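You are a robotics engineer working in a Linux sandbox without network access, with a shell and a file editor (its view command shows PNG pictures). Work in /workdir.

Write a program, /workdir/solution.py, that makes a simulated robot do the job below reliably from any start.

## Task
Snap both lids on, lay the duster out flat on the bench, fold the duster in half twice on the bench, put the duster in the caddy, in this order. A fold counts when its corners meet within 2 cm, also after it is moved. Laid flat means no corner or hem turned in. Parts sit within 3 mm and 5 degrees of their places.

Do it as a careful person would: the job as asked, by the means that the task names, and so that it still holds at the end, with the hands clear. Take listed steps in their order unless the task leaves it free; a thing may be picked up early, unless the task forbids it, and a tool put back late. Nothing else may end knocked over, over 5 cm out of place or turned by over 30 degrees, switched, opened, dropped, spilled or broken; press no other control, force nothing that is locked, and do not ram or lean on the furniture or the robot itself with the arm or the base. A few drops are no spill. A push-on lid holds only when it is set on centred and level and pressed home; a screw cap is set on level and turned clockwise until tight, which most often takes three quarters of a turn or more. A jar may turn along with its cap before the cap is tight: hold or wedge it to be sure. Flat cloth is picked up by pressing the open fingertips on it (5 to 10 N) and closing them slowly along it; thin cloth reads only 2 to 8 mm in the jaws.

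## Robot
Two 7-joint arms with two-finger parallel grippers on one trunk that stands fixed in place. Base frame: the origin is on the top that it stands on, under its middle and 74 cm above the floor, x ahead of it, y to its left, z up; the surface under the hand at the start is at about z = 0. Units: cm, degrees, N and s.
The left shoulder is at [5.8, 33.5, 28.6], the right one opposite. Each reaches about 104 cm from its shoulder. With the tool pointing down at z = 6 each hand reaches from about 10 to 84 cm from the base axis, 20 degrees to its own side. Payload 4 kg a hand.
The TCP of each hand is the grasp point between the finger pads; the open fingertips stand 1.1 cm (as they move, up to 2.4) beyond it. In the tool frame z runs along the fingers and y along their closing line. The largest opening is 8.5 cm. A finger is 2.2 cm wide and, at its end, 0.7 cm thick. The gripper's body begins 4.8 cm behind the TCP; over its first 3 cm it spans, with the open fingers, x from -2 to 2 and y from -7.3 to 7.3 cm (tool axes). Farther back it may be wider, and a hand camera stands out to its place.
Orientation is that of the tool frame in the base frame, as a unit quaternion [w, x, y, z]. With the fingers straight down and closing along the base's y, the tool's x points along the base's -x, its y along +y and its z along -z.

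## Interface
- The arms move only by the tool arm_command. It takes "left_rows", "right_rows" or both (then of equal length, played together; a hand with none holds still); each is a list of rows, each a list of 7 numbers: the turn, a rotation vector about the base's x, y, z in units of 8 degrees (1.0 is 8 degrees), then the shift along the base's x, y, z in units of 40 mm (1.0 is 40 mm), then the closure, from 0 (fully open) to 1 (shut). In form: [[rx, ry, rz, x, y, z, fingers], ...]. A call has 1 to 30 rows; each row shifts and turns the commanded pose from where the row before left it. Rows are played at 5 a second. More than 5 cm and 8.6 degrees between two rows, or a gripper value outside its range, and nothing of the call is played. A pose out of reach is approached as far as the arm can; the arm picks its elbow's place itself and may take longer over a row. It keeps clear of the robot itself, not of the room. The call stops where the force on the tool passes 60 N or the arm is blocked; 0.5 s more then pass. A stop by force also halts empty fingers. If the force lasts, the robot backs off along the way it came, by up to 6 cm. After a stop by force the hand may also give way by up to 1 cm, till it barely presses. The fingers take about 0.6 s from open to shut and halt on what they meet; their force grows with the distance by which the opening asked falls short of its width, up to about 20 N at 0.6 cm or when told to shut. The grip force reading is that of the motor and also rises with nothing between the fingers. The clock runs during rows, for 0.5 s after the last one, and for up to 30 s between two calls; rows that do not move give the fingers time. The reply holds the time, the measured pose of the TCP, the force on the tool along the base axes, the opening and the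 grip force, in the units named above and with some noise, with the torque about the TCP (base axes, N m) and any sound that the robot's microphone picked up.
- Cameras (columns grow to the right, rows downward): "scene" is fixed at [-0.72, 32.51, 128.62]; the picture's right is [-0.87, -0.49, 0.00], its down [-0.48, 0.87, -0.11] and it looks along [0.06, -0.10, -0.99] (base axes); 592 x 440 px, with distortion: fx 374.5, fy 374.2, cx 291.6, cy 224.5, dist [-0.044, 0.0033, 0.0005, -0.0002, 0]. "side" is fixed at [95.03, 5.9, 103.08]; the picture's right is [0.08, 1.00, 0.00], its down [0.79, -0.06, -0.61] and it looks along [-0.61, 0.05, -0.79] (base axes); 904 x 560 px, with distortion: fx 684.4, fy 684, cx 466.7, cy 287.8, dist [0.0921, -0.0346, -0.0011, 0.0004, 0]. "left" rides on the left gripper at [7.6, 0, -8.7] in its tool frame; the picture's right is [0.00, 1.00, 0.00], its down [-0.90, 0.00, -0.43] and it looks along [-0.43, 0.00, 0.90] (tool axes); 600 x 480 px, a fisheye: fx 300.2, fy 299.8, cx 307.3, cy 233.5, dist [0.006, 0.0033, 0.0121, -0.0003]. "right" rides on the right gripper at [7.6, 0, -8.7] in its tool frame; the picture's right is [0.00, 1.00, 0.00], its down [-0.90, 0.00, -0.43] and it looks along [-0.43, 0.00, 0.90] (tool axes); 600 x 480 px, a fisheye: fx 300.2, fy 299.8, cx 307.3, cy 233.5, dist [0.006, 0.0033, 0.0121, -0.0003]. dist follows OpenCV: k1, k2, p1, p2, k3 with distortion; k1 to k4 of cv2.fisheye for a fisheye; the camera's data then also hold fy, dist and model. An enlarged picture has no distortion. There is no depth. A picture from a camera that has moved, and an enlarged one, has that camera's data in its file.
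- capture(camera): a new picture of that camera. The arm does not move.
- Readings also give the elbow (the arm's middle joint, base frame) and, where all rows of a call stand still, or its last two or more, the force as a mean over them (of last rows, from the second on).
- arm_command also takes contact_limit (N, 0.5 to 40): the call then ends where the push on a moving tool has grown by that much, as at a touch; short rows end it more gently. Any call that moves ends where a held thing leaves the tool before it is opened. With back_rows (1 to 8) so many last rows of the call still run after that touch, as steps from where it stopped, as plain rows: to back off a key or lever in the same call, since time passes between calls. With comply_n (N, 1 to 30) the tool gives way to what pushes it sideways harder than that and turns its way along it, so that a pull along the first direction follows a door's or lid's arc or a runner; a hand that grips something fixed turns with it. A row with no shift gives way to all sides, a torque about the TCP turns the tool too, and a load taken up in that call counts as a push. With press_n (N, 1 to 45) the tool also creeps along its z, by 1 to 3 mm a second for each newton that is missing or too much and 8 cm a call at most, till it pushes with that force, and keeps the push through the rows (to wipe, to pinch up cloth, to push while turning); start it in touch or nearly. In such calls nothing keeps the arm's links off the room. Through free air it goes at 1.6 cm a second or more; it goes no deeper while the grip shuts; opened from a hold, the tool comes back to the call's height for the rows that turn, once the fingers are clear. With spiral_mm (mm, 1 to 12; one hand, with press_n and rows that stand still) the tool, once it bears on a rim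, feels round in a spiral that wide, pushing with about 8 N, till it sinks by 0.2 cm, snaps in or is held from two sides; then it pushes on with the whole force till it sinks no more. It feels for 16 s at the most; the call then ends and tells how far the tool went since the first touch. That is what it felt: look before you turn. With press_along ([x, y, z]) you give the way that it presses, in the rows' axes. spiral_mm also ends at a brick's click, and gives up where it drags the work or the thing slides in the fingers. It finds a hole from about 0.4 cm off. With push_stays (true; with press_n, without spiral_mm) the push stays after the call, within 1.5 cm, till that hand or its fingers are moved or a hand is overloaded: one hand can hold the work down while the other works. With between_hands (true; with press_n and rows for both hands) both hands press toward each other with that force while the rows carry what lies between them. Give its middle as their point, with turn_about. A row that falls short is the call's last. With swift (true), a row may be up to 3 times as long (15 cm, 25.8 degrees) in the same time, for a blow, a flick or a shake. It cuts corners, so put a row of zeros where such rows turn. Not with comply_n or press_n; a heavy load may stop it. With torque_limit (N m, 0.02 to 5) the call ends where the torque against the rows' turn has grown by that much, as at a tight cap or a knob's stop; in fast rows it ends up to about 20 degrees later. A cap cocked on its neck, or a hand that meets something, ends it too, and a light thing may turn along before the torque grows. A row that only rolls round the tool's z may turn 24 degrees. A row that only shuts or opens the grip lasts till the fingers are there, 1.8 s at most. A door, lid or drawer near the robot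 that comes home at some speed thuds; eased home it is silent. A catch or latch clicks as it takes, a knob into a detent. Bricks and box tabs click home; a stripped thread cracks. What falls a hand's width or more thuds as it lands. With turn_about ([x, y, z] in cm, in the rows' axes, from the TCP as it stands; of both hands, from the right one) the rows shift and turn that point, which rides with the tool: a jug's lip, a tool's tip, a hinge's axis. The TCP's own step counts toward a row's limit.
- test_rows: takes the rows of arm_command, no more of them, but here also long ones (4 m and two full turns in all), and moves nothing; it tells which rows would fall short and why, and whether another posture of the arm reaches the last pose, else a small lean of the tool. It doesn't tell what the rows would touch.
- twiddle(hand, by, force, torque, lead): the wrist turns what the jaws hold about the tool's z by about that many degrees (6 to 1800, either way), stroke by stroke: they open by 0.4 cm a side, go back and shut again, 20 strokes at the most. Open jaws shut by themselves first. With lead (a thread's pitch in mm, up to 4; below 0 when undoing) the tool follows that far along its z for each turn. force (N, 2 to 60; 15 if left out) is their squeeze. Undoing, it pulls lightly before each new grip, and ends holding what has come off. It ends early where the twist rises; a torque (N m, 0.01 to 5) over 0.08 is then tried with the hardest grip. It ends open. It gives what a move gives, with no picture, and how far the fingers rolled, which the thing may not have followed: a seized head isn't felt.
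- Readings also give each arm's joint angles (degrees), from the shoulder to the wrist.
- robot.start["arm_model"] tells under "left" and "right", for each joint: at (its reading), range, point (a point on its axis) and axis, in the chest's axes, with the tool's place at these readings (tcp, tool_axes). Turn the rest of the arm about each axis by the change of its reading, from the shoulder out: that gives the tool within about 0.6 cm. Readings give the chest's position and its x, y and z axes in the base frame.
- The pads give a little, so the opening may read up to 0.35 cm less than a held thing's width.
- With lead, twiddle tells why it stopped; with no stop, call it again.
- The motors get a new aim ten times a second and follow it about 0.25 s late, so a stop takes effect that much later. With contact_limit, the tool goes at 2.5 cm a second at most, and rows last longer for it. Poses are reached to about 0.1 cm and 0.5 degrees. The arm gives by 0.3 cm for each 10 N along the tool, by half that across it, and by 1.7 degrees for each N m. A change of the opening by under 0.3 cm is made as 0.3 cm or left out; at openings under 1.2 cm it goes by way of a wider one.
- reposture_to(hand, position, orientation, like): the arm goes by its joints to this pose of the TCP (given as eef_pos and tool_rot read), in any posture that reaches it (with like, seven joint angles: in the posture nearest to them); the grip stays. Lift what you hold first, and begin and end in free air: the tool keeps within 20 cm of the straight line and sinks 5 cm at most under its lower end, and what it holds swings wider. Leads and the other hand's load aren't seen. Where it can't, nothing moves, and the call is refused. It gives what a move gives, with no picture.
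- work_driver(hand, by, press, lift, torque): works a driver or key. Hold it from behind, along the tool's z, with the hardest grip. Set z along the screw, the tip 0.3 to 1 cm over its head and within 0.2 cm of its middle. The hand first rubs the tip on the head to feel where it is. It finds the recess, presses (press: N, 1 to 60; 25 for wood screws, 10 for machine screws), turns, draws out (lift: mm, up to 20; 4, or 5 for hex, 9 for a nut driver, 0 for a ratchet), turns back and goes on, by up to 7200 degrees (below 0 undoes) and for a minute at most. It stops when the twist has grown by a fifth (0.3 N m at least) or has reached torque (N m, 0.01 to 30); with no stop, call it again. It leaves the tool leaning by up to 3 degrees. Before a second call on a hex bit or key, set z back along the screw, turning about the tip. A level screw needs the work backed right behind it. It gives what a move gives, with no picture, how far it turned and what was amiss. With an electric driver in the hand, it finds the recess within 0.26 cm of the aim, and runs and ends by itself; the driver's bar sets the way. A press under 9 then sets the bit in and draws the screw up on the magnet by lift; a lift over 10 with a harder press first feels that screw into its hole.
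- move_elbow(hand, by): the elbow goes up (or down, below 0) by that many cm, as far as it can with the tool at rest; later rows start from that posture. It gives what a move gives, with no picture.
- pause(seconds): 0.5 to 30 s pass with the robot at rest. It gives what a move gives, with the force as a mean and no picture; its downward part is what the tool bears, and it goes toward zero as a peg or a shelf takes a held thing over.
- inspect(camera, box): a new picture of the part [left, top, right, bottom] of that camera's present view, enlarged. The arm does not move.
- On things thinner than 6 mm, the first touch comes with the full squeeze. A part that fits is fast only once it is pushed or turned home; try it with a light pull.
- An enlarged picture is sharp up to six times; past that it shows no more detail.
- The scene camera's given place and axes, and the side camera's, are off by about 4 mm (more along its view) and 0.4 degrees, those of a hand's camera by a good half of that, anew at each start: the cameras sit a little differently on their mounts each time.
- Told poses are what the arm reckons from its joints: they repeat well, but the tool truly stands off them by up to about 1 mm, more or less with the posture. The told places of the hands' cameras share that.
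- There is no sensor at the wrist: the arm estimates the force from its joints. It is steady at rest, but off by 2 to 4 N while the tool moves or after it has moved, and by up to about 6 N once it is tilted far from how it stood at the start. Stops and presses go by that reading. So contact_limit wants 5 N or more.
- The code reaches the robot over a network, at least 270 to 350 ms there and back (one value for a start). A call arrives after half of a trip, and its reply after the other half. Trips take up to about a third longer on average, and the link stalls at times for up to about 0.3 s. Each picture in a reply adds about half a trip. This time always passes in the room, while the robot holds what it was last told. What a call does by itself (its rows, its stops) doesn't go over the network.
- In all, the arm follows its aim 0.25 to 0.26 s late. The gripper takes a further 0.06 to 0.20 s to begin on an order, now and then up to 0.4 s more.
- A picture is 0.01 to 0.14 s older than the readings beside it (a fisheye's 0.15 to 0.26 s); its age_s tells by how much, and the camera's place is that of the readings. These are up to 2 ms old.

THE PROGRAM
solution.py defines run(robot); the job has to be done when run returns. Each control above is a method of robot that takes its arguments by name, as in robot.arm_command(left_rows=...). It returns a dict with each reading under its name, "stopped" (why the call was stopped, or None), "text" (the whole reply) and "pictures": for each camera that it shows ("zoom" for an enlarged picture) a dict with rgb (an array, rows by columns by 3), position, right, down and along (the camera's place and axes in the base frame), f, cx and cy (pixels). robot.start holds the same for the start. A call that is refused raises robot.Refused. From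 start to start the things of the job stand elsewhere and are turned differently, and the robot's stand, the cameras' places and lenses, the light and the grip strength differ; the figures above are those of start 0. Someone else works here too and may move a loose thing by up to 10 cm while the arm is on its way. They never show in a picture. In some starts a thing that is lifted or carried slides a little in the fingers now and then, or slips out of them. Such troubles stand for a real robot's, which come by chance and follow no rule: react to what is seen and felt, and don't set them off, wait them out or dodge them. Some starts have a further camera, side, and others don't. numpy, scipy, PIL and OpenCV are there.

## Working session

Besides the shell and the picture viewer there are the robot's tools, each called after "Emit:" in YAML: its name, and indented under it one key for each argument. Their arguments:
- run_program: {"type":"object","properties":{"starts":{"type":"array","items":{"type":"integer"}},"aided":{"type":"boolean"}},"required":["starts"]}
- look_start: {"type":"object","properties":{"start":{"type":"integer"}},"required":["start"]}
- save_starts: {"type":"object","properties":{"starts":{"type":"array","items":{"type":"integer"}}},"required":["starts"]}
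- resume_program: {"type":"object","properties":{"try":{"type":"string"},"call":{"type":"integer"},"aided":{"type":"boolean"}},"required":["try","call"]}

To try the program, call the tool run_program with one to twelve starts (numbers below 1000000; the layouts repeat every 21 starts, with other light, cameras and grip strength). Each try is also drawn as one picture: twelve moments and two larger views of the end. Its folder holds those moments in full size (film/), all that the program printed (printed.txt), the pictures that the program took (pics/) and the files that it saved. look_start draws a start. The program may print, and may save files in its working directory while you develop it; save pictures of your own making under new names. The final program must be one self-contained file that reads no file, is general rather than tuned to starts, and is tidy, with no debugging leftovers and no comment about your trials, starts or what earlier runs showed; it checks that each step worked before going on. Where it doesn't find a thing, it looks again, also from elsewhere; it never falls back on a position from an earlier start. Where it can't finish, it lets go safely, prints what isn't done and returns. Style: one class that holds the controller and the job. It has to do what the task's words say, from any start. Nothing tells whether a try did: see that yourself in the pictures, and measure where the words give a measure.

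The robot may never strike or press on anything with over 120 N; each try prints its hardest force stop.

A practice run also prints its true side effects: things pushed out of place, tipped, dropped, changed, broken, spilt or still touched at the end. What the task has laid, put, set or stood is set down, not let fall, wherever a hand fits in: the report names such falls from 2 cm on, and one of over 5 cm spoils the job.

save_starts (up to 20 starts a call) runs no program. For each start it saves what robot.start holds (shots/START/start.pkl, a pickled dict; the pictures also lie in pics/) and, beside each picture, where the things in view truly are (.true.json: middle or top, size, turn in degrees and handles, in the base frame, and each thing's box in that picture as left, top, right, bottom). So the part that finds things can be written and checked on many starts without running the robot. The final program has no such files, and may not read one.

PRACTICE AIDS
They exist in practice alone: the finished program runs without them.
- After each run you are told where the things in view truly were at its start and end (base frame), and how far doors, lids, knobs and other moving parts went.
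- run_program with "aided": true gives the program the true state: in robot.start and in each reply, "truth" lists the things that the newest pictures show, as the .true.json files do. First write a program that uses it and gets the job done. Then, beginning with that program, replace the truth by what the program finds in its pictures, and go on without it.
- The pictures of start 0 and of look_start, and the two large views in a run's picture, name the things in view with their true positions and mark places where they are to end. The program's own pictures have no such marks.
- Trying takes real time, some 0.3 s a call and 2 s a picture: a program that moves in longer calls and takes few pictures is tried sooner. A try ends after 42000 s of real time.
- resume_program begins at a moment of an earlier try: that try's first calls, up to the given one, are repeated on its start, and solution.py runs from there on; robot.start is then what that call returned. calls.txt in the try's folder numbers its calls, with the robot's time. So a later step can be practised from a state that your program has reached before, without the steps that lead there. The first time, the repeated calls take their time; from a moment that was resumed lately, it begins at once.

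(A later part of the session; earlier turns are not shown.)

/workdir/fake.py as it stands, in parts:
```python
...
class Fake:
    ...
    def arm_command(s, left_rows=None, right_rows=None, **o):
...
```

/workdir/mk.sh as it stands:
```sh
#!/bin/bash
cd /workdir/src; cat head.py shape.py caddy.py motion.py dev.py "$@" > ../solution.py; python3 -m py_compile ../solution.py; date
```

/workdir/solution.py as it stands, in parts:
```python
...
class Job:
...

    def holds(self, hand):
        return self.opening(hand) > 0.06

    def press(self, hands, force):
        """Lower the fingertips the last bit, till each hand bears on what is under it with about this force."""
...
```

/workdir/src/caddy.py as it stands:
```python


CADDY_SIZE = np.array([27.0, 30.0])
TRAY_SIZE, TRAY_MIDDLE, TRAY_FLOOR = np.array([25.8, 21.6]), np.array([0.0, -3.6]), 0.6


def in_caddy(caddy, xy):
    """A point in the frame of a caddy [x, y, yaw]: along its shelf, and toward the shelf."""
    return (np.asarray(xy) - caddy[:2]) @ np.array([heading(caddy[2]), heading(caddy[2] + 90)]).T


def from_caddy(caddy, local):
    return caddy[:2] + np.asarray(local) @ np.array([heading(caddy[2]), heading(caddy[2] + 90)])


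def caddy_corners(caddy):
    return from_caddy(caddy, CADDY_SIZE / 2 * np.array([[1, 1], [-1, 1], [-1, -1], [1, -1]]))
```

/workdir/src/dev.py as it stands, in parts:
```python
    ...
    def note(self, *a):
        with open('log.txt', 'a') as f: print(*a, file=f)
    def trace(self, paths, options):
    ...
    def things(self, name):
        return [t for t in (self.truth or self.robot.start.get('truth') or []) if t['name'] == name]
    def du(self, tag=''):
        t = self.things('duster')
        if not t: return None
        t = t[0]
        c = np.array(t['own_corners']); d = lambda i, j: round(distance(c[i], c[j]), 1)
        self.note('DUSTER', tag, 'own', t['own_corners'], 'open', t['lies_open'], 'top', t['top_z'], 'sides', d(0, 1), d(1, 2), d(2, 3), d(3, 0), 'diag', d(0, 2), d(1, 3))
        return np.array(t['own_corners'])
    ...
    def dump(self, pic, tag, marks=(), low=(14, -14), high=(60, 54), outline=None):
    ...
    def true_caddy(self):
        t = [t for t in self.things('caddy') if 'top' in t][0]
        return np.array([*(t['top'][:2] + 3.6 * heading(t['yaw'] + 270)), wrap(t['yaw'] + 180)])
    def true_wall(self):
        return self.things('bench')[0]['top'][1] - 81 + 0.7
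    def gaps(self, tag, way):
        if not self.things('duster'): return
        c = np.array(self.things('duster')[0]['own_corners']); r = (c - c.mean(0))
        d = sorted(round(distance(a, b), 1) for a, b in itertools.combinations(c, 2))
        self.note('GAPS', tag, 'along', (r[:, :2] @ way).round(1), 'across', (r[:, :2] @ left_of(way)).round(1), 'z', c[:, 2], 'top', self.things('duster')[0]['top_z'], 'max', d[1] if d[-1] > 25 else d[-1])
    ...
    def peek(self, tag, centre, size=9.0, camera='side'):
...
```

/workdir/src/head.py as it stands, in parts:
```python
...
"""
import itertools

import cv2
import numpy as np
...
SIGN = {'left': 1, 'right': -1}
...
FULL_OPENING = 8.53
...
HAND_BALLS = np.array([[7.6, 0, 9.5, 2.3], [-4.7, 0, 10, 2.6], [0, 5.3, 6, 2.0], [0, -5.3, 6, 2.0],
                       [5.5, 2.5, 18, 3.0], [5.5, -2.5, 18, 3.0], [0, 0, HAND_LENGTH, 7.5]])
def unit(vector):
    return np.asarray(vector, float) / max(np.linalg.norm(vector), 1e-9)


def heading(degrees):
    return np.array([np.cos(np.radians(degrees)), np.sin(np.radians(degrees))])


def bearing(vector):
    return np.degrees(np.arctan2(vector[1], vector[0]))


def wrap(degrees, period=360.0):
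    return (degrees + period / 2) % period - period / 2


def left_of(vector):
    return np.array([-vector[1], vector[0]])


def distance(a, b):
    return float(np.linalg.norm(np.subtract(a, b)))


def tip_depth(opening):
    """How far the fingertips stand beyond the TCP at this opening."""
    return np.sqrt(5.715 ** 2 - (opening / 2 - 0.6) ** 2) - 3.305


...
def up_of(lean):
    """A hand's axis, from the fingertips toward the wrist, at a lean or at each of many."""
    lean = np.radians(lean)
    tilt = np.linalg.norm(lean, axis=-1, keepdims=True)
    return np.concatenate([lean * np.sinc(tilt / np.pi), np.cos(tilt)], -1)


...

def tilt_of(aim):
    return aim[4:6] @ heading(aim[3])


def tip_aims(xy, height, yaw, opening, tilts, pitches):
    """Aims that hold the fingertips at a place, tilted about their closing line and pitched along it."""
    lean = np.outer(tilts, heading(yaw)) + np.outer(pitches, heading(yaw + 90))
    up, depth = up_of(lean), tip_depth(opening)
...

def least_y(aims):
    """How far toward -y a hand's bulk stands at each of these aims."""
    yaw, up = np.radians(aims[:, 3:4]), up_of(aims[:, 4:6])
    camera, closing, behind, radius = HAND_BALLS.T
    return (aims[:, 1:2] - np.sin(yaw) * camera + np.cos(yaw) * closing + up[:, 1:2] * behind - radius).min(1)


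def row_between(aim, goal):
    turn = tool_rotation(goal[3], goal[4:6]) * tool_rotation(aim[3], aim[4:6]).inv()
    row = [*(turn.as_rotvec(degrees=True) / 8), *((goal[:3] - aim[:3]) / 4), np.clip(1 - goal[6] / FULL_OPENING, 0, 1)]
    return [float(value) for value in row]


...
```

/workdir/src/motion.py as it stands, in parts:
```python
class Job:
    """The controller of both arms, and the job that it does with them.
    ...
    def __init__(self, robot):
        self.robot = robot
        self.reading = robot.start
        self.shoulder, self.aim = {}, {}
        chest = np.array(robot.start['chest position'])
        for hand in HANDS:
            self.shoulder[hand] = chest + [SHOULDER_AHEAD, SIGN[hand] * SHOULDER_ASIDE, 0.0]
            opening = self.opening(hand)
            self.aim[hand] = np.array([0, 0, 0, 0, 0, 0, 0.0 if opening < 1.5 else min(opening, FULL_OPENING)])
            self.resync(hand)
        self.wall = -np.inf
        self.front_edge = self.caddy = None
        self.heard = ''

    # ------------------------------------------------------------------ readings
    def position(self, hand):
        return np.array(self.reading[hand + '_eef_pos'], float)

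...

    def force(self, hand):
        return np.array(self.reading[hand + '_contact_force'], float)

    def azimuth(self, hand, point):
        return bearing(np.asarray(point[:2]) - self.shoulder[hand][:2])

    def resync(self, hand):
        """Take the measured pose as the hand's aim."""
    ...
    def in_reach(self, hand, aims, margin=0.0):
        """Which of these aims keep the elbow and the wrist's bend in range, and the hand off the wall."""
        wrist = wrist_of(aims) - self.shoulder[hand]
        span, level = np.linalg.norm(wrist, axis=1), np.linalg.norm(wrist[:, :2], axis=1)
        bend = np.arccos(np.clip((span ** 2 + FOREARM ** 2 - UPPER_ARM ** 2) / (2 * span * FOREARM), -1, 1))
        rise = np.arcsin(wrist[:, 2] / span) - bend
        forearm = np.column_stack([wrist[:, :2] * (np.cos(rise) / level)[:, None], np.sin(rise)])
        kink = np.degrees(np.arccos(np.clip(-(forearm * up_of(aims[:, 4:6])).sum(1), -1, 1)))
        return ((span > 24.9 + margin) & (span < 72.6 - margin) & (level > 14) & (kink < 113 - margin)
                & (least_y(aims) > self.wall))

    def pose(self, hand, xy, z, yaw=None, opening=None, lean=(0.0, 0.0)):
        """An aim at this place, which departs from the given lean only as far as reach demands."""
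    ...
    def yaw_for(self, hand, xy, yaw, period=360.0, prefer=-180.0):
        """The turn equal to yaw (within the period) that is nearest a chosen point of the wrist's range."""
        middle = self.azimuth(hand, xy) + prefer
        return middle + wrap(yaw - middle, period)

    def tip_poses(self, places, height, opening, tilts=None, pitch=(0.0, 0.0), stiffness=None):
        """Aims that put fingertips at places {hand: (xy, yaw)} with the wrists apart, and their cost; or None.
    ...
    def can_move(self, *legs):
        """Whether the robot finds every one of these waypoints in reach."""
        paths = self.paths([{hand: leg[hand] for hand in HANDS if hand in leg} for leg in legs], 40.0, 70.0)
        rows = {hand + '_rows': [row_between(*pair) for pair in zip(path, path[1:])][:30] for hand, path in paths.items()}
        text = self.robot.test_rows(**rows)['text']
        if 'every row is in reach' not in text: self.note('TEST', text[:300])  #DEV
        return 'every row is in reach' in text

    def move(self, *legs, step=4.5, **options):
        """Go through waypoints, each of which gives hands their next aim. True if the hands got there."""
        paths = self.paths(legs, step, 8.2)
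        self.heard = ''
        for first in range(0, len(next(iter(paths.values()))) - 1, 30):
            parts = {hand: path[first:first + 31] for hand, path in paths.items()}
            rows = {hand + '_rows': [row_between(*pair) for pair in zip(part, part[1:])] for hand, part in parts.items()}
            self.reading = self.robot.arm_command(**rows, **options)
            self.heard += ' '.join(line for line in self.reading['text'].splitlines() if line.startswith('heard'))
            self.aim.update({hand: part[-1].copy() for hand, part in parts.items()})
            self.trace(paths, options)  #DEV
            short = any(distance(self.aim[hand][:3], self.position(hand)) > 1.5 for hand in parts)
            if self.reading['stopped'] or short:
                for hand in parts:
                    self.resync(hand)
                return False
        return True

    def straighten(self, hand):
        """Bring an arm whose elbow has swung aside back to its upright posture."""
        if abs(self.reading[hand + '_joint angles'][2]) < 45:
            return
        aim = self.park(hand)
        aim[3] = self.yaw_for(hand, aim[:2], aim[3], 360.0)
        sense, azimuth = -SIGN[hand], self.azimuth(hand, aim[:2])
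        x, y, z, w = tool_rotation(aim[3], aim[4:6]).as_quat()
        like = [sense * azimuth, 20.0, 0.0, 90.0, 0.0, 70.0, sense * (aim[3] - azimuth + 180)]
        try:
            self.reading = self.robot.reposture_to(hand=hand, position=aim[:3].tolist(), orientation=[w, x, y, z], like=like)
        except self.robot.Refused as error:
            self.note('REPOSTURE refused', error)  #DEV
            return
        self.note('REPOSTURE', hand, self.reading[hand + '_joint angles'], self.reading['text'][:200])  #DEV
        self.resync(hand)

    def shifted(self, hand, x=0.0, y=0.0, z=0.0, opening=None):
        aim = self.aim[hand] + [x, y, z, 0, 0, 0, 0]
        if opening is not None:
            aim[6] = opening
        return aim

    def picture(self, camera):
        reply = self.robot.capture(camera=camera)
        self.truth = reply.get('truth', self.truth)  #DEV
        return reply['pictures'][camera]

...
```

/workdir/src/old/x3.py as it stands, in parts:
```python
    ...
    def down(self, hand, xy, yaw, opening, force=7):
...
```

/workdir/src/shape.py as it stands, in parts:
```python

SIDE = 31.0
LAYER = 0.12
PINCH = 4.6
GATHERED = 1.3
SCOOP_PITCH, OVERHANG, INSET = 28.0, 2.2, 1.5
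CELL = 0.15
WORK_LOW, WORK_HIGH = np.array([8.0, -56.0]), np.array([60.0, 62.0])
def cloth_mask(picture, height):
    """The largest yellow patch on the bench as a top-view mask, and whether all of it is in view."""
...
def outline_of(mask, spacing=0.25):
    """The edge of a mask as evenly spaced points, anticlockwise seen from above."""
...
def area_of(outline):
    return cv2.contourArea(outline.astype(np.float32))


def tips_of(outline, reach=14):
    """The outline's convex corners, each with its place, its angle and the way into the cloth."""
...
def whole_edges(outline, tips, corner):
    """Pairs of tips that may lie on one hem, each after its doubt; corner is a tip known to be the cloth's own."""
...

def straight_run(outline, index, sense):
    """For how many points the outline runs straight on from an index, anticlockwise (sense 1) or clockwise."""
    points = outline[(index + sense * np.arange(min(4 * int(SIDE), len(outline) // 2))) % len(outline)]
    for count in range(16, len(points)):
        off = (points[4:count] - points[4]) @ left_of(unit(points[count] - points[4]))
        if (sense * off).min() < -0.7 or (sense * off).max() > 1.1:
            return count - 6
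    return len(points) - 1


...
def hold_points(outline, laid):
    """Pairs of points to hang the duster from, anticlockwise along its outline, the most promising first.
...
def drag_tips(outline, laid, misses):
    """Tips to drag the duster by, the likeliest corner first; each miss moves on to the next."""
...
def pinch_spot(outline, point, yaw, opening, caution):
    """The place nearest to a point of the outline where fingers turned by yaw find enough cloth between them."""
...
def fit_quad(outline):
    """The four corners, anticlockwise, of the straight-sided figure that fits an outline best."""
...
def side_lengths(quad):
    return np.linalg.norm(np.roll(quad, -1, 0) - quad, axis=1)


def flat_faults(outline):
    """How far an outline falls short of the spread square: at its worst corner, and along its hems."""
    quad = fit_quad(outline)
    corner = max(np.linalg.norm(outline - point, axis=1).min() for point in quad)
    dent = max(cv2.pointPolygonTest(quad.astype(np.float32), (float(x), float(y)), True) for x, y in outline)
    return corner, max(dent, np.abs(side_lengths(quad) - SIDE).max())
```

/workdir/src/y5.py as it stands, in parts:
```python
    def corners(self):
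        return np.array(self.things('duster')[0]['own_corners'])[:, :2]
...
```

```bash
cd /workdir && cp -r src src_old1 && python3 - <<'E'
import re
p='src/head.py'; s=open(p).read()
s=s.replace("import itertools\n","import itertools\nimport re\n")
a=s.index("def least_y"); b=s.index("def row_between")
s=s[:a]+'''def hand_balls(aims):
    """The middles of the balls that enclose a hand, at each of these aims."""
    up = up_of(aims[:, 4:6])
    closing = np.cross(up, np.column_stack([*heading(aims[:, 3]), np.zeros(len(aims))]))
    closing /= np.linalg.norm(closing, axis=1, keepdims=True)
    return aims[:, None, :3] + HAND_BALLS[:, :3] @ np.stack([np.cross(closing, up), closing, up], 1)


'''+s[b:]
s=s.replace('''def tilt_of(aim):
    return aim[4:6] @ heading(aim[3])
''','''def tilt_of(aim):
    return aim[4:6] @ heading(aim[3])


def middle_of(points):
    return np.mean(list(points), axis=0)
''')
open(p,'w').write(s)

p='src/caddy.py'; s=open(p).read()
s=s.replace("TRAY_FLOOR = np.array([25.8, 21.6]), np.array([0.0, -3.6]), 0.6\n","TRAY_FLOOR = np.array([25.8, 21.6]), np.array([0.0, -3.6]), 0.6\nCADDY_TOP, LIDS_TOP, SHELF_FROM = 2.6, 5.4, 8.5\n")
open(p,'w').write(s)

p='src/motion.py'; s=open(p).read()
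s=s.replace('''        return ((span > 24.9 + margin) & (span < 72.6 - margin) & (level > 14) & (kink < 113 - margin)
                & (least_y(aims) > self.wall))
''','''        return (span > 24.9 + margin) & (span < 72.6 - margin) & (level > 14) & (kink < 113 - margin) & self.in_clear(aims)

    def in_clear(self, aims):
        """Which of these aims keep a hand's bulk off the wall, the bench and the caddy."""
        balls, radius = hand_balls(aims), HAND_BALLS[:, 3]
        ground = np.zeros(balls.shape[:2])
        if self.caddy is not None:
            local = in_caddy(self.caddy, balls[..., :2])
            over = (np.abs(local) < CADDY_SIZE / 2 + radius[:, None]).all(-1)
            ground = over * np.where(local[..., 1] > SHELF_FROM - radius, LIDS_TOP, CADDY_TOP)
        return ((balls[..., 1] - radius > self.wall) & (balls[..., 2] - radius > ground)).all(1)
''').replace("and the wrist's bend in range, and the hand off the wall.","and the wrist's bend in range, and the hand clear of the room.")
a=s.index("    def move("); b=s.index("    def straighten")
s=s[:a]+'''    def move(self, *legs, step=4.5, holding=(), **options):
        """Go through waypoints, each of which gives hands their next aim. True if the hands got there.

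        Cloth that only brushes past the fingers can end a call; the move then goes on, unless one
        of the hands named as holding has come empty.
        """
        paths = self.paths(legs, step, 8.2)
        last = len(next(iter(paths.values()))) - 1
        for first in range(0, last, 30):
            parts = {hand: path[first:first + 31] for hand, path in paths.items()}
            rows = {hand + '_rows': [row_between(*pair) for pair in zip(part, part[1:])] for hand, part in parts.items()}
            self.reading = self.robot.arm_command(**rows, **options)
            self.aim.update({hand: part[-1].copy() for hand, part in parts.items()})
            self.trace(paths, options)  #DEV
            held = all(map(self.holds, holding))
            if self.reading['stopped'] or any(distance(self.aim[hand][:3], self.position(hand)) > 1.5 for hand in parts):
                for hand in parts:
                    self.resync(hand)
                brushed = re.search(r'row (\\d+)[^;]*left the tool', self.reading['text'])
                rest = range(min(first + int(brushed[1]) + 1, last), last + 1) if brushed and held else ()
                return bool(rest) and self.move(*({hand: paths[hand][row] for hand in paths} for row in rest), holding=holding, **options)
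            if not held:
                return False
        return True

'''+s[b:]
s=s.replace("        self.heard = ''\n","")
s=s.replace('''    def force(self, hand):''','''    def holds(self, hand):
        return self.opening(hand) > self.aim[hand][6] + 0.06

    def force(self, hand):''')
open(p,'w').write(s)
E
cat > src/cloth.py <<'E'

    # ------------------------------------------------------------------ handling cloth

    def park(self, hand, other=None):
        """An aim that keeps a hand out of the way; the right one goes far out when the other works on its side."""
        offset = [34.0, 12.0] if hand == 'left' else [32.0, 12.0] if other is None or other[1] > 4 else [56.0, 0.0]
        xy = self.shoulder[hand][:2] + offset
        return self.pose(hand, xy, 26.0, self.yaw_for(hand, xy, self.aim[hand][3]), FULL_OPENING)

    def raised(self, height=15.0):
        """A leg that takes both hands straight up to at least this height."""
        return {hand: self.pose(hand, aim[:2], max(height, aim[2]), lean=aim[4:6]) for hand, aim in self.aim.items()}

    def above(self, aims, height=13.0):
        return {hand: self.pose(hand, aims[hand][:2], height, aims[hand][3], aims[hand][6], aims[hand][4:6])
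                for hand in HANDS if hand in aims}

    def approach(self, aims):
        """Bring hands down to these aims from above, with an idle hand out of the way."""
        idle = {hand: self.park(hand, aims[HANDS[hand == 'left']]) for hand in HANDS if hand not in aims}
        return self.move(self.raised(), {**idle, **self.above(aims, 20.0)}, self.above(aims, 9.0), {**aims, 'step': 3.0})

    def see_cloth(self, near, height=0.2):
        """The duster's outline, seen from above by the left hand."""
        for hand in HANDS:
            self.straighten(hand)
        for attempt in range(5):
            spot = np.array([np.clip(near[0], 30, 44) + 0.5, np.clip(near[1], -18, 45)])
            above = self.pose('left', spot, 35 + 2 * attempt, self.yaw_for('left', spot, 180), FULL_OPENING)
            self.move(self.raised(), {'right': self.park('right', spot), 'left': above}, {'rows': 2})
            self.seen = self.picture('left')
            mask, whole = cloth_mask(self.seen, height)
            if mask is None:
                near = np.array([38.0, (40.0, -18.0, 10.0, 25.0, 10.0)[attempt]])
                continue
            outline = outline_of(mask)
            if whole or attempt == 4:
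                return outline
            near = (outline.min(0) + outline.max(0)) / 2
        raise RuntimeError('the duster was not found')

    def free_y(self, width):
        """The middle, across the bench, of a free lane of this width beside the caddy."""
        return max(width / 4, caddy_corners(self.caddy)[:, 1].max() + width / 2 + 3.0)

    def ground(self, spot):
        """The height of what lies under a spot, or None where fingers have no room."""
        along, across = np.abs(in_caddy(self.caddy, spot))
        if along > CADDY_SIZE[0] / 2 + 4.5 or across > CADDY_SIZE[1] / 2 + 4.5:
            return 0.0 if spot[0] < self.front_edge - 2.0 else None
        along, across = np.abs(in_caddy(self.caddy, spot) - TRAY_MIDDLE)
        return TRAY_FLOOR if along < TRAY_SIZE[0] / 2 - 4 and across < TRAY_SIZE[1] / 2 - 4 else None

    def press(self, hands, force):
        """Lower the fingertips the last bit, till each hand bears on what is under it with about this force."""
        rest = {hand: self.force(hand)[2] for hand in hands}
        for _ in range(6):
            legs = {}
            for hand in hands:
                miss = force - (self.force(hand)[2] - rest[hand])
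                if abs(miss) > 2.0:
                    legs[hand] = self.shifted(hand, z=-(0.4 if miss > force - 1.5 else np.clip(miss / 24, -0.5, 0.35)))
            if not legs:
                break
            self.move(legs)

    def slide(self, spots, pivot, goal, turn, yaw, height=0.7):
        """Slide the duster with open fingertips pressed on it at spots: it turns about a pivot, which goes to a goal."""
        yaws = {hand: self.yaw_for(hand, spot, yaw, 180, -180 - turn / 2) for hand, spot in spots.items()}
        legs = []
        for done in np.linspace(0, 1, 6 + int(abs(turn) / 10)):
            turned = turn * min(1.0, 1.3 * done)
            spin, middle = np.array([heading(turned), heading(turned + 90)]), pivot + (goal - pivot) * done ** 2
            places = {hand: (middle + (spot - pivot) @ spin, yaws[hand] + turned) for hand, spot in spots.items()}
            legs.append(self.tip_poses(places, height, FULL_OPENING, stiffness=30.0))
        if None in legs or not self.approach(legs[0]):
            self.note('NOTE no slide', [leg is None for leg in legs])  #DEV
            return False
        self.press(list(spots), 5.0)
        sunk = {hand: self.aim[hand] - legs[0][hand] for hand in spots}
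        slid = [{hand: leg[hand] + sunk[hand] for hand in spots} for leg in legs[1:]]
        return self.move(*slid, {'rows': 1}, {hand: slid[-1][hand] + [0, 0, 2.5, 0, 0, 0, 0] for hand in spots}, step=1.0)

    def sweeps(self, hands, openings, front):
        """Legs that set the fingers to these openings along the bench; only the one toward front moves."""
        legs = []
        for opening in openings:
            legs.append({})
            for hand in hands:
                was = self.aim[hand][6]
                rise = (tip_depth(opening) - tip_depth(was)) * up_of(self.aim[hand][4:6])
                legs[-1][hand] = self.shifted(hand, *(rise + [*(front * (opening - was) / 2), 0.0]), opening)
        return legs

    def pinch(self, plan):
        """Press the open fingertips on the cloth, gather it slowly, shut and lift a little."""
        hands = list(plan['yaws'])
        if not self.approach(plan['low']):
            return False
        self.press(hands, 7.5)
        self.move(*self.sweeps(hands, [*np.linspace(PINCH, GATHERED, 6)[1:], 0.9, 0.5, 0.0], plan['front']), {'rows': 2})
        self.move({**{hand: self.shifted(hand, z=2.0) for hand in hands}, 'step': 1.0})
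        self.du('pinched'); self.note('PINCH', {h: (int(np.linalg.norm(self.aim[h][4:6])), self.opening(h), self.reading[h + '_grip_force']) for h in hands})  #DEV
        return True

    def release(self, hands, front):
        """Open fingers that rest on the cloth, which smooths their pinch out, and rise."""
        legs = self.sweeps(hands, np.arange(GATHERED, PINCH + 0.8, 0.6), front)
        self.move(*legs, {**{hand: legs[-1][hand] + [0, 0, 3, 0, 0, 0, 0] for hand in hands}, 'step': 1.5})

    def track(self, plan, stages, span):
        """Legs that take a plan's hands, a span apart, through stages; or None if one is out of reach.

        A stage gives the point between the fingertips, the share of the turn done, the height,
        the pitch and the length of a row.
        """
        legs = []
        for middle, done, height, pitch, step in stages:
            line = heading(plan['line'] + plan['turn'] * done)
            places = {hand: (middle + SIGN[hand] * span / 2 * line, yaw + plan['swing'] * done) for hand, yaw in plan['yaws'].items()}
            aims = self.tip_poses(places, height, 0.0, None, pitch, 0.2 if height > 3 else 1.5)
            if aims is None:
                return None
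            legs.append({**aims, 'step': step})
        return legs

    def laying(self, plan, span, end, way, hang, brush, floor, pitch=0.0, pace=2.5):
        """Legs that draw hanging cloth down along a way, to end with the fingertips about end.

        Its lower edge first brushes over the ground, which turns that edge to the back. After that
        the hands still go farther ahead than down, so the cloth stays taut and takes no pleat.
        """
        stages = ((1.0 + hang + brush, 1.2 + hang, 0.0, 3.0), (1.0 + hang, hang - 1.8, 0.3, pace),
                  (2.3 + hang / 2, hang / 2 - 0.3, 0.8, pace), (3.5, 1.2, 1.0, pace), (0.0, 0.0, 1.0, pace / 2))
        return self.track(plan, [(end - back * way, 1.0, floor + height, pitch * share * way, step)
                                 for back, height, share, step in stages], span)

    def routed(self, plan, start, lay, clearance=0.0):
        """A plan with the legs that lift cloth from start and lay it down (lay: the arguments of laying); or None."""
        legs = self.laying(plan, plan['span'], **lay)
        over = lay['end'] - (1.0 + lay['hang'] + lay['brush']) * lay['way']
        top = lay['floor'] + 2.2 + lay['hang'] + clearance
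        stages = ((0.0, 0.45), (0.0, 0.85), (0.2, 1.0), (0.45, 1.0), (0.72, 1.0), (1.0, 1.0))
        lift = legs and self.track(plan, [(start + (over - start) * done, done, top * risen, np.zeros(2), 3.0)
                                          for done, risen in stages], plan['span'])
        if not lift:
            return None
        cost = plan['cost'] + 0.5 * max(leg['cost'] for leg in lift + legs) + legs[-1]['cost']
        return {**plan, 'lay': lay, 'lift': lift, 'legs': legs, 'cost': cost}

    def best_of(self, plans):
        """The cheapest of these plans that the robot finds in reach, or None."""
        for plan in sorted(filter(None, plans), key=lambda plan: plan['cost'])[:4]:
            if self.can_move(self.above(plan['low']), plan['low'], *plan['lift'], *plan['legs']):
                self.note('PLAN cost', round(plan['cost']), 'line', round(plan['line']), 'turn', round(plan['turn']), 'swing', round(plan['swing']), 'span', round(plan['span'], 1), 'way', round(bearing(plan['lay']['way'])))  #DEV
                self.dump(self.seen, 'plan', [plan['low'][h][:2] for h in plan['yaws']], outline=self.outline)  #DEV
                return plan
        return None

    def carry(self, hands, legs):
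        """Move with cloth in these hands. If one loses it or is stopped, lay it down and give False."""
        if None not in legs and self.move(*legs, holding=hands):
            return True
        holding = [hand for hand in hands if self.holds(hand)]
        self.note('SLIP', holding, [leg is None for leg in legs])  #DEV
        middle = np.array([38.0, self.free_y(SIDE)])
        if len(holding) == 2:
            shift = middle - middle_of(aim[:2] for aim in self.aim.values())
            over = {hand: self.shifted(hand, *shift) for hand in HANDS}
            self.move(self.raised(22.0), self.above(over, 30.0), self.above(over, 4.0))
        elif holding:
            hand, other = holding[0], HANDS[holding[0] == 'left']
            start, end = middle - [0.0, 12.0 * SIGN[hand]], middle + [0.0, 14.0 * SIGN[hand]]
            self.move(self.raised(20.0), {other: self.park(other, start)}, {hand: self.pose(hand, self.aim[hand][:2], 38.0)},
                      {hand: self.pose(hand, start, 38.0)}, {hand: self.pose(hand, end, 3.6)})
        self.move({hand: self.shifted(hand, opening=FULL_OPENING) for hand in hands}, {'rows': 5})
        return False

    def pull_taut(self, plan):
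        """Draw the hands apart till the cloth between them is taut; gives the span to hold it at."""
        line = heading(plan['line'] + plan['turn'])
        before = (self.position('left') - self.position('right'))[:2] @ line
        room = max(4.0, 38.0 - plan['span'])
        self.move({hand: self.shifted(hand, *(SIGN[hand] * room / 2 * line)) for hand in HANDS},
                  step=0.45, holding=HANDS, contact_limit=5)
        span = plan['span'] + (self.position('left') - self.position('right'))[:2] @ line - before
        self.note('SPAN', round(plan['span'], 1), round(span, 1), self.force('left'), self.force('right'))  #DEV
        return span - 0.8
E
cat > src/edge.py <<'E'

    # ------------------------------------------------------------------ working at the bench's edge

    def bring_out(self, end, axis, length, width):
        """Slide the duster till one end of it, which faces along an axis, juts over the bench's edge."""
        middle = end - length / 2 * axis
        goal = np.array([self.front_edge + OVERHANG - length / 2, self.free_y(width)])
        if width > 0.7 * SIDE:
            row = end - (4.5 if goal[0] > middle[0] - 0.5 else length - 4.5) * axis
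            spots = {hand: row + SIGN[hand] * (width / 2 - 4.5) * left_of(axis) for hand in HANDS}
        elif length > 0.7 * SIDE:
            spots = {hand: middle + SIGN[hand] * (length / 2 - 3.3) * axis for hand in HANDS}
        else:
            spots = {'left': middle}
        return self.slide(spots, middle, goal, -bearing(axis), bearing(axis), 1.2 - length * width / SIDE ** 2 / 2)

    def scoop_legs(self, ys, layers):
        """Legs that bring one finger of each hand {hand: y} up under cloth that juts over the edge, and shut on it."""
        sine, cosine = np.sin(np.radians(SCOOP_PITCH)), np.cos(np.radians(SCOOP_PITCH))
        yaws = {hand: self.yaw_for(hand, [self.front_edge, y], -90 * SIGN[hand]) for hand, y in ys.items()}
        stages = [(4.2, SCOOP, 6.0), (4.2, SCOOP, 0.0)] + [(0.3 + 0.8 * share, SCOOP * share, 0.0) for share in np.linspace(1, 0, 13)]
        legs = []
        for out, opening, rise in stages:
            x = self.front_edge + out - opening / 2 * cosine + 0.5 * sine
            height = 0.35 + LAYER * layers + rise - (0.75 + opening) * sine
            aims = self.tip_poses({hand: (np.array([x, y]), yaws[hand]) for hand, y in ys.items()}, height, opening,
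                                  {hand: tilt_of(legs[-1][hand]) for hand in ys} if legs else None, (SCOOP_PITCH, 0.0))
            if aims is None:
                return None
            legs.append({**aims, 'step': 2.0 if len(legs) < 2 else 0.8})
        return legs

    def scoop(self, ys, layers):
        """Take cloth that juts over the edge by its faces. True if each hand holds it; else they have let go."""
        legs = self.scoop_legs(ys, layers)
        if legs is None or not self.approach(legs[0]):
            self.note('NOTE no scoop', legs is None)  #DEV
            return False
        shut = self.move(*legs[1:], {'rows': 2})
        self.du('shut'); self.note('PINCH scoop', layers, [self.opening(h) for h in ys], [round(tilt_of(self.aim[h])) for h in ys])  #DEV
        if shut and all(map(self.holds, ys)):
            return True
        self.move(*legs[::-2])
        return False

    def held_at(self, spots, height, pitch, step):
        """A leg that brings the shut fingertips to spots at a height, with the wrists pitched toward +x; or None."""
        aims = self.tip_poses({hand: (spots[hand], self.aim[hand][3]) for hand in HANDS}, height, 0.0, None, (pitch, 0.0), 1.0)
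        return aims and {**aims, 'step': step}

    def letting_go(self, places, way, height, pitch, wide):
        """Legs that let go of cloth held by its faces, whose end then drops flat along a way; or None.

        The leading finger draws out from under that end, while the other follows it a little.
        """
        legs = []
        for share in np.linspace(0, 1, 7)[1:]:
            moved = {hand: (xy + (wide / 2 + 0.8) * share * way, yaw) for hand, (xy, yaw) in places.items()}
            legs.append(self.tip_poses(moved, height + 0.5 * share, wide * share, None, pitch * way, 1.0))
        if None in legs:
            return None
        return [*({**leg, 'step': 1.0} for leg in legs), {'rows': 6}, {**self.above(legs[-1], 9.0), 'step': 1.5}]

    def let_go(self, spots, layers):
        """Lay cloth that is held by its faces down at spots, with its end toward the robot, and let go."""
        height = 0.3 + LAYER * layers
        legs = self.letting_go({hand: (spots[hand], self.aim[hand][3]) for hand in HANDS}, heading(180), height, 20.0, 5.0)
        if not self.carry(HANDS, [legs and self.held_at(spots, height, -20.0, 0.6), {'rows': 2}]):
            return False
        self.du('held'); self.note('NOTE lean', [self.aim[h][4:6].round().tolist() for h in HANDS], [legs[5][h][4:6].round().tolist() for h in HANDS])  #DEV
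        done = self.move(*legs)
        self.du('off')  #DEV
        return done

    def draw_in(self, span, hang):
        """Hang the duster out beyond the bench's edge and draw it in over that edge, which lays it smooth.

        Gives the spots, just ahead of the hands, at which all of it will lie on the bench; or None.
        """
        def spots(out):
            return {hand: np.array([self.front_edge + out, self.free_y(SIDE) + SIGN[hand] * span / 2]) for hand in HANDS}

        stages = ((2.5, hang + 2.0, 0.0, 2.5), (2.5, 0.45 * hang, 0.0, 2.5), (-0.45 * hang, 2.5, -10.0, 2.0), (2.0 - hang, 1.5, -15.0, 2.0))
        legs = [self.held_at(spots(out), *stage) for out, *stage in stages]
        return spots(-1.2 - hang) if self.carry(HANDS, [legs[0], {'rows': 12}, *legs[1:]]) else None

    # ------------------------------------------------------------------ spreading

    def pinch_plan(self, spots, ridge, front, final, lay):
        """A plan to pinch a ridge up at spots {hand: xy}, carry the cloth and lay it down; or None.

        In the air the line from the right hand to the left turns to the bearing final, and the ridge into that line.
        """
        points = list(spots.values())
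        span = distance(points[0], points[-1])
        line = bearing(spots['left'] - spots['right']) if span else ridge
        turn, twist = wrap(final - line, 360 if span else 180), wrap(ridge - line, 180)
        yaws = {}
        for hand, spot in spots.items():
            goal = lay['end'] + SIGN[hand] * span / 2 * heading(final)
            shift = (self.azimuth(hand, goal) - self.azimuth(hand, spot) - turn + twist) / 2
            yaws[hand] = self.yaw_for(hand, spot, line + twist + 90 * (1 + SIGN[hand]), 360 if 0 < span < 21 else 180, shift - 180)
        grounds = [self.ground(spot) for spot in points]
        arms = [np.linspace(self.shoulder[hand][:2], spot, 30) for hand, spot in spots.items()]
        gap = np.linalg.norm(arms[0][:, None] - arms[-1][None], axis=2).min()
        if None in grounds or gap < 0.3 * span:
            return None
        low = self.tip_poses({hand: (spots[hand], yaws[hand]) for hand in spots}, max(grounds) + 0.8, PINCH)
        if low is None:
            return None
        plan = {'low': low, 'yaws': yaws, 'line': line, 'turn': turn, 'swing': turn - twist, 'span': max(0.0, span - 0.3),
                'front': front, 'cost': low['cost'] + 0.5 * abs(twist) + 30 * (1 - gap / span if span else 0)}
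        return self.routed(plan, middle_of(points) - front * PINCH / 2, lay)

    def drag_plan(self, outline, tip, caution):
        """A plan to hang the duster from one tip and draw it out along the bench, so that a corner trails."""
        end = np.array([38.0, min(self.free_y(SIDE) + 26, 50.0)])
        lay = {'end': end, 'way': heading(90), 'hang': 36.0, 'brush': 5.0, 'floor': 0.3}
        plans = []
        for ridge in bearing(tip['inward']) + np.array([0, 45, 90, 135]):
            spots = {'left': pinch_spot(outline, tip['point'], ridge, PINCH, caution)}
            plans += [self.pinch_plan(spots, ridge, np.zeros(2), ridge + turn, lay) for turn in (0, 45)]
        return self.best_of(plans)

    def hang_plan(self, outline, ends, caution):
        """A plan to hang the duster from two points, between which its outline runs anticlockwise."""
        end = np.array([self.front_edge - 6.0, self.free_y(SIDE)])
        lay = {'end': end, 'way': heading(0), 'hang': SIDE - 4.5, 'brush': 5.0, 'floor': 0.25}
        line, plans = bearing(ends[1] - ends[0]), []
        for twist in (0, 45, -45, 90):
            spots = [pinch_spot(outline, point, line + twist, PINCH, caution) for point in ends]
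            ridge = bearing(spots[1] - spots[0])
            front = heading(ridge - 90) * (twist == 0)
            if distance(*spots) > 12 + abs(twist) / 30:
                plans += [self.pinch_plan(dict(zip(HANDS, both)), ridge + twist, front, 90.0, lay) for both in (spots, spots[::-1])]
        return self.best_of(plans)

    def lay_out(self, plan):
        """With the duster pinched by a plan: lift it, pull it taut and lay it down. Gives how it was laid, or None."""
        hands, lay, legs = list(plan['yaws']), plan['lay'], plan['legs']
        if not self.carry(hands, plan['lift']):
            return None
        if len(hands) == 2:
            span = self.pull_taut(plan)
            if SIDE - 6.0 < span < SIDE - 0.5 and all(map(self.holds, HANDS)):
                spots = self.draw_in(span, SIDE - 2.5)
                if spots is None or not self.carry(HANDS, [self.held_at(spots, 0.25, 0.0, 1.2)]):
                    return None
                self.release(HANDS, np.zeros(2))
                return {'way': heading(180), 'hands': 2}
            legs = self.laying(plan, span, **{**lay, 'end': lay['end'] + [0.0, max(0.0, span / 2 - SIDE / 2)]}) or legs
        if not self.carry(hands, [{'rows': 5}, *legs]):
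            return None
        self.release(hands, lay['way'] * (len(hands) == 2))
        return {'way': lay['way'], 'hands': len(hands)}

    def lay_by_hem(self, ends):
        """Take the hem that faces the bench's edge by its faces, and lay the duster afresh. Gives how it was laid, or None."""
        width, axis = distance(*ends), -left_of(unit(ends[1] - ends[0]))
        if not self.bring_out(middle_of(ends), axis, SIDE - 4.0, width):
            return None
        ys = {hand: self.free_y(width) + SIGN[hand] * (width / 2 - INSET) for hand in HANDS}
        if not self.scoop(ys, 1):
            return None
        lifted = self.held_at({hand: np.array([self.front_edge, ys[hand]]) for hand in HANDS}, 6.0, 15.0, 2.0)
        spots = self.carry(HANDS, [lifted]) and self.draw_in(SIDE - 2 * INSET - 0.3, SIDE - TAB)
        return {'way': heading(180), 'hands': 2} if spots and self.let_go(spots, 1) else None

    def draw_back(self, outline):
        """Slide a duster that hangs over the bench's edge farther onto the bench."""
        inner = outline + 4.5 * np.array([unit(outline.mean(axis=0) - point) for point in outline])
        spots = {hand: inner[np.argmax(inner @ [-1.0, 0.6 * SIGN[hand]])] for hand in HANDS}
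        if distance(*spots.values()) < 19.0:
            spots = {'left': inner[np.argmin(inner[:, 0])]}
        middle = middle_of(spots.values())
        self.slide(spots, middle, middle - [np.clip(middle[0] - 24.0, 3.0, 10.0), 0.0], 0.0, 0.0)

    def spread(self, near):
        """Work the duster flat: hang it from ever better points of a hem, till it is held by two corners."""
        laid, misses, barren, by_hem, drawn = None, 0, 0, 0, False
        for attempt in range(self.var['tries']):
            self.outline = outline = self.see_cloth(near)
            near, area = outline.mean(axis=0), area_of(outline)
            corner, hem = flat_faults(outline)
            self.du('look'); self.note('SHAPE', attempt, 'area', round(area), 'faults', round(corner, 2), round(hem, 2), 'misses', misses, 't', self.reading['clock'])  #DEV
            jutting = outline[:, 0].max() > self.front_edge - 0.2
            if corner < self.var['corner'] and hem < self.var['hem'] and not jutting:
                self.dump(self.seen, 'flat', outline=outline)  #DEV
                return outline
            drawn = jutting and not drawn
            if drawn:
                self.note('NOTE draw back'); self.dump(self.seen, 'back', outline=outline)  #DEV
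                self.draw_back(outline)
                continue
            ends = front_hem(outline) if laid and laid['way'][0] < -0.5 and by_hem < 2 else None
            if ends is not None:
                self.note('NOTE by hem'); self.dump(self.seen, 'hem', ends, outline=outline)  #DEV
                laid, by_hem, near = self.lay_by_hem(ends), by_hem + 1, np.array([39.0, self.free_y(SIDE)])
                continue
            barren = 0 if area > 0.7 * SIDE ** 2 else barren + 1
            caution, hang = 0.6 * (misses % 3), misses < 3 and (barren % 6 or not barren)
            plans = itertools.chain((self.hang_plan(outline, ends, caution) for ends in hold_points(outline, laid) if hang),
                                    (self.drag_plan(outline, tip, caution) for tip in drag_tips(outline, laid, misses)))
            plan = next(filter(None, plans), None)
            if plan is None:
                raise RuntimeError('the duster lies out of reach')
            hands = list(plan['yaws'])
            if not self.pinch(plan) or min(map(self.opening, hands)) < 0.15:
                self.move({**{hand: self.shifted(hand, z=-1.5) for hand in hands}, 'step': 1.0})
                self.release(hands, plan['front'])
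                misses += 1
                continue
            laid, misses, by_hem = self.lay_out(plan), 0, 0
            near = np.array([38.0, self.free_y(SIDE) + 6 * (len(hands) == 1)])
        raise RuntimeError('the duster is not spread out flat')

    # ------------------------------------------------------------------ folding and stowing

    def square_up(self, outline, layers, facing):
        """Bring the end of the duster that faces about this way out over the edge; gives its corners then, or None."""
        length, width = SIDE / (1 + (layers == 4)), SIDE / (1 + (layers > 1))
        for _ in range(3):
            quad = fit_quad(outline)
            middles = (quad + np.roll(quad, -1, 0)) / 2
            end, back = max(zip(middles, np.roll(middles, 2, 0)),
                            key=lambda pair: unit(pair[0] - pair[1]) @ facing - 0.3 * abs(distance(*pair) - length))
            axis = unit(end - back)
            if end[0] > self.front_edge + OVERHANG:
                end = back + max(length, distance(end, back)) * axis
            if abs(end[0] - self.front_edge - OVERHANG) < 0.6 and abs(bearing(axis)) < 2.0 and end[1] > self.free_y(width) - 1.5:
                return quad
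            if not self.bring_out(end, axis, length, width):
                return None
            self.outline = outline = self.see_cloth(np.array([self.front_edge - length / 2, self.free_y(width)]), LAYER * (layers + 1))
            self.du('slid'); self.dump(self.seen, 'slid', outline=outline); self.note('SIDES slid', fit_quad(outline).round(1).tolist())  #DEV
            facing = heading(0)
        return None

    def lower_corner(self, hand, guess, height):
        """Where the corner that a hand is about to cover lies, as that hand's camera shows it."""
        view = self.picture(hand)
        mask, _ = cloth_mask(view, height)
        self.dump(view, 'corner', low=guess - 10, high=guess + 10, outline=None if mask is None else outline_of(mask))  #DEV
        if mask is None:
            return guess
        offsets = (np.argwhere(mask) * CELL + WORK_LOW - guess) * [1, -SIGN[hand]]
        end = offsets[(np.abs(offsets[:, 0]) < 4) & (np.abs(offsets[:, 1] - 2.5) < 1), 0]
        if len(end) < 30:
            return guess
        along = np.percentile(end, 2)
        side = offsets[(np.abs(offsets[:, 0] - along - 1.5) < 0.7) & (np.abs(offsets[:, 1]) < 3), 1]
        return guess + [along, -SIGN[hand] * np.percentile(side, 2)] if len(side) > 30 else guess

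    def fold_over(self, nears, fars, layers):
        """With the far corners in the hands: lay them on the near ones. True if that was done."""
        insets = {hand: np.array([0.0, -SIGN[hand] * INSET]) for hand in HANDS}
        starts = {hand: [self.front_edge + 0.5, fars[hand][1]] + insets[hand] for hand in HANDS}
        ways = {hand: nears[hand] + insets[hand] + [4.2, 0.0] - starts[hand] for hand in HANDS}
        stages = ((0.03, 2.0, 25), (0.2, 6.5, 15), (0.42, 12.0, 5), (0.55, 12.0, -5), (0.85, 4.0, -15))
        arc = [self.held_at({hand: starts[hand] + done * ways[hand] for hand in HANDS}, height, pitch, 1.2) for done, height, pitch in stages]
        if not self.carry(HANDS, [*arc, {'rows': 2}]):
            return False
        ends = {}
        for hand in HANDS:
            near = self.lower_corner(hand, nears[hand], LAYER * layers)
            tab = distance(nears[hand], fars[hand]) - (self.front_edge - near[0])
            ends[hand] = near + insets[hand] + [np.clip(tab, 2.0, 4.5) - 0.6, 0.0]
            self.note('NOTE near', near.round(1), 'tab', round(tab, 1))  #DEV
        return self.let_go(ends, 2 * layers)

    def fold(self, outline, layers):
        """Fold the duster, which lies in so many layers, in half. Gives its outline then, or None if that failed."""
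        width = SIDE / layers
        for _ in range(3):
            quad = self.square_up(outline, layers, heading(10))
            if quad is None:
                return None
            quad = quad[np.argsort(quad[:, 0])]
            nears, fars = (dict(zip(HANDS, pair[np.argsort(-pair[:, 1])])) for pair in (quad[:2], quad[2:]))
            taken = self.scoop({hand: fars[hand][1] - SIGN[hand] * INSET for hand in HANDS}, layers)
            if taken and not self.fold_over(nears, fars, layers):
                return None
            self.outline = outline = self.see_cloth(np.array([35.0 if taken else 42.0, quad[:, 1].mean()]), LAYER * (2 * layers + 1))
            if taken:
                self.dump(self.seen, f'fold{layers}', outline=outline); self.gaps(f'fold{layers}', heading(180)); self.note('SIDES', side_lengths(fit_quad(outline)).round(1))  #DEV
                return outline
        return None

    def stow_plans(self, ys):
        """Plans to carry the folded duster, taken by its open side at these ys, into the caddy's tray."""
        scoop = self.scoop_legs(ys, 4)
        if scoop is None:
            return
        span = max(ys.values()) - min(ys.values())
        start, hang = np.array([self.front_edge, middle_of(ys.values())]), SIDE / 2 - TAB
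        for side, askew, along, across in itertools.product(range(4), (0, -8, 8, -16, 16), (0, -2.5, 2.5), (0, -1.2, 1.2)):
            way = heading(self.caddy[2] + 90 * side + askew)
            turn = wrap(bearing(way) + 40, 180) - 40
            room = TRAY_SIZE / 2 - (SIDE / 4 + 0.3) * np.abs(heading(askew)).sum()
            lead = np.array([along, across]) - 0.9 * heading(90 * side)
            if (np.abs(lead) > room).any() or (np.abs(lead + 2.4 * heading(90 * side)) > room).any():
                continue
            end = from_caddy(self.caddy, TRAY_MIDDLE + lead) + (hang - SIDE / 4) * way
            lay = {'end': end, 'way': way, 'hang': hang, 'brush': 1.0, 'floor': TRAY_FLOOR + 0.8, 'pitch': 20.0, 'pace': 1.2}
            for turn in (turn, turn - 180):
                plan = {'low': scoop[0], 'yaws': {hand: scoop[-1][hand][3] for hand in ys}, 'line': 90.0, 'turn': turn, 'swing': turn,
                        'span': span, 'cost': 0.5 * abs(askew) + abs(along) + 3 * abs(across) + 4 * (side % 2)}
                plan = self.routed(plan, start, lay, LIDS_TOP)
                places = plan and {hand: (end + SIGN[hand] * span / 2 * heading(90 + turn), yaw + turn) for hand, yaw in plan['yaws'].items()}
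                off = plan and self.letting_go(places, way, lay['floor'], 20.0, 4.0)
                if off:
                    yield {**plan, 'off': off}
            
    def stow(self, outline):
        """Carry the folded duster into the caddy. Gives its outline then, or None if that failed."""
        facing = heading(180)
        for _ in range(3):
            quad, facing = self.square_up(outline, 4, facing), heading(0)
            if quad is None:
                return None
            low, high = np.sort(quad[np.argsort(quad[:, 0])[2:], 1])
            ys = {'right': (low + high) / 2} if self.var['one'] else {'left': high - INSET, 'right': low + INSET}
            plan = self.best_of(self.stow_plans(ys))
            if plan is None:
                raise RuntimeError('the caddy is out of reach')
            if self.scoop(ys, 4):
                hands = list(ys)
                if not self.carry(hands, [*plan['lift'], {'rows': 5}]):
                    return None
                self.gaps('hang', plan['lay']['way']); self.peek('hang', self.position('right') - [0, 0, 7], 14.0)  #DEV
                if not self.carry(hands, [*plan['legs'], {'rows': 2}]):
                    return None
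                self.gaps('laid', plan['lay']['way']); self.peek('laid', self.position('right') - [0, 0, 2], 16.0)  #DEV
                self.move(*plan['off'])
                self.outline = outline = self.see_cloth(from_caddy(self.caddy, TRAY_MIDDLE), TRAY_FLOOR + 5 * LAYER)
                self.gaps('stow', plan['lay']['way']); self.dump(self.seen, 'stow', low=(14, -56), high=(60, 12), outline=outline)  #DEV
                return outline
            self.outline = outline = self.see_cloth(np.array([48.0, (low + high) / 2]), 5 * LAYER)
        return None
E
python3 - <<'E'
p='/workdir/src/shape.py'; s=open(p).read()
s=s.replace("SIDE = 31.0","SIDE = 31.2").replace("SCOOP_PITCH, OVERHANG, INSET = 28.0, 2.2, 1.5","SCOOP, SCOOP_PITCH, OVERHANG, INSET, TAB = 5.0, 28.0, 2.2, 1.5, 2.8")
s=s.replace('''def straight_run(''','''def front_hem(outline):
    """The two ends, anticlockwise, of a clean hem that faces about +x; or None."""
    pairs = [(doubt, first['point'], second['point']) for doubt, first, second in whole_edges(outline, tips_of(outline), None)
             if doubt < 1.5 and abs(bearing(second['point'] - first['point']) - 90) < 30]
    return min(pairs, key=lambda pair: pair[0])[1:] if pairs else None


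def straight_run(''')
open(p,'w').write(s)
E
cat > src/y7.py <<'E'

    var = dict(tries=20, corner=1.0, hem=1.1, one=False, skip=0, shift=0.0)
    def work(self):
        import os
        n = int(os.path.basename(os.getcwd())[:3])
        V = self.var; V.update(VARS.get(n, {})); self.note('VAR', VARS.get(n))
        self.truth = self.robot.start['truth']; self.front_edge = 55.5
        if not self.things('caddy') or not self.things('bench'): self.picture('scene')
        self.caddy = self.true_caddy() + [0, V['shift'], 0]; self.wall = self.true_wall()
        if V['one'] is None: V['one'] = bool(int(os.path.basename(os.getcwd()).split('start')[1]) % 2)
        self.note('VAR caddy', self.caddy.round(1), 'lane', round(self.free_y(SIDE), 1), 'one', V['one'])
        near = np.array(self.things('duster')[0]['centre'][:2]) if self.things('duster') else np.array([34., 0])
        outline = self.spread(near) if V['skip'] == 0 else self.see_cloth(near, 0.3)
        for layers in (1, 2)[max(0, V['skip'] - 1):]:
            outline = self.fold(outline, layers)
            if outline is None: raise RuntimeError('fold failed')
        if V['shift']: return
        self.stow(outline)

VARS = {57: dict(skip=1), 58: dict(skip=1, one=True)}

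def run(robot):
    try:
        Job(robot).work()
    except RuntimeError as error:
        print(error)
E
./mk.sh cloth.py edge.py y7.py; R=runs/055_start13; ls $R/*.pkl; time N=057 python3 fake.py 13 runs/029_start4/v*flat.pkl $R/v01_slid.pkl $R/v02*.pkl $R/v03*.pkl $R/v04*.pkl $R/v05*.pkl $R/v06*.pkl $R/v07*.pkl $R/v08*.pkl; grep -v '^  \.' /tmp/fk/057/log.txt | grep -v DUSTER | cut -c1-160
```

```text
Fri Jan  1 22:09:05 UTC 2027
runs/055_start13/v01_slid.pkl
runs/055_start13/v02_corner.pkl
runs/055_start13/v03_corner.pkl
runs/055_start13/v04_fold1.pkl
runs/055_start13/v05_slid.pkl
runs/055_start13/v06_corner.pkl
runs/055_start13/v07_corner.pkl
runs/055_start13/v08_fold2.pkl
VAR {'skip': 1}
VAR caddy [ 30.9 -29.9 165. ] lane 7.8 one False
REPOSTURE left [-52.0, 36.2, -86.5, 98.1, 36.6, 81.3, 140.0] clock: 0.0
left_eef_pos: [43.64, 32.41, 27.62]
left_tool_rot: [0.0, 0.0, 1.0, 0.0]
left_contact_force: [0.0, 0.0, 0.0]
left_ft_torque: [0.0, 0.0, 0.0]
left_gripper_width: 8.51
left_grip_force: 0.1
lef
REPOSTURE left [-52.0, 36.2, -86.5, 98.1, 36.6, 81.3, 140.0] 
SIDES slid [[26.4, 26.7], [26.2, -4.6], [57.5, -4.5], [57.5, 26.7]]
PINCH scoop 1 [0.5, 0.5] [0, -8]
NOTE near [28.  26.5] tab 3.6
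NOTE near [28.  -5.3] tab 3.8
NOTE lean [[-5.0, -6.0], [-20.0, -0.0]] [[1.0, -6.0], [-20.0, -0.0]]
REPOSTURE left [-52.0, 36.2, -86.5, 98.1, 36.6, 81.3, 140.0] 
GAPS fold1 along [ 1.   1.6 -1.1 -1.4] across [ 15.2  15.3 -15.2 -15.2] z [0.9 0.4 0.1 0.3] top 1.1 max 0.8
SIDES [15.6 31.7 15.5 30.8]
REPOSTURE left [-52.0, 36.2, -86.5, 98.1, 36.6, 81.3, 140.0] 
SIDES slid [[26.3, -2.9], [57.9, -2.5], [57.4, 12.9], [26.6, 12.8]]
PINCH scoop 2 [0.5, 0.5] [-2, -10]
NOTE near [28.8 12.7] tab 4.2
NOTE near [28.4 -3.5] tab 4.5
NOTE lean [[-17.0, 6.0], [-20.0, -4.0]] [[-17.0, 2.0], [-20.0, -8.0]]
REPOSTURE left [-52.0, 36.2, -86.5, 98.1, 36.6, 81.3, 140.0] 
GAPS fold2 along [ 5.1  5.2 -5.9 -4.5] across [-3.  -3.6  2.9  3.8] z [0.8 0.3 0.6 1.5] top 3.0 max 12.9
SIDES [15.3 15.6 15.9 15.6]
REPOSTURE left [-52.0, 36.2, -86.5, 98.1, 36.6, 81.3, 140.0] 
SIDES slid [[28.6, 12.2], [28.6, -3.0], [44.2, -3.2], [44.1, 12.7]]
REPOSTURE left [-52.0, 36.2, -86.5, 98.1, 36.6, 81.3, 140.0] 
SIDES slid [[28.6, 12.2], [28.6, -3.0], [44.2, -3.2], [44.1, 12.7]]
REPOSTURE left [-52.0, 36.2, -86.5, 98.1, 36.6, 81.3, 140.0] 
SIDES slid [[28.6, 12.2], [28.6, -3.0], [44.2, -3.2], [44.1, 12.7]]
real	0m1.995s
user	0m1.720s
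sys	0m0.406s
```

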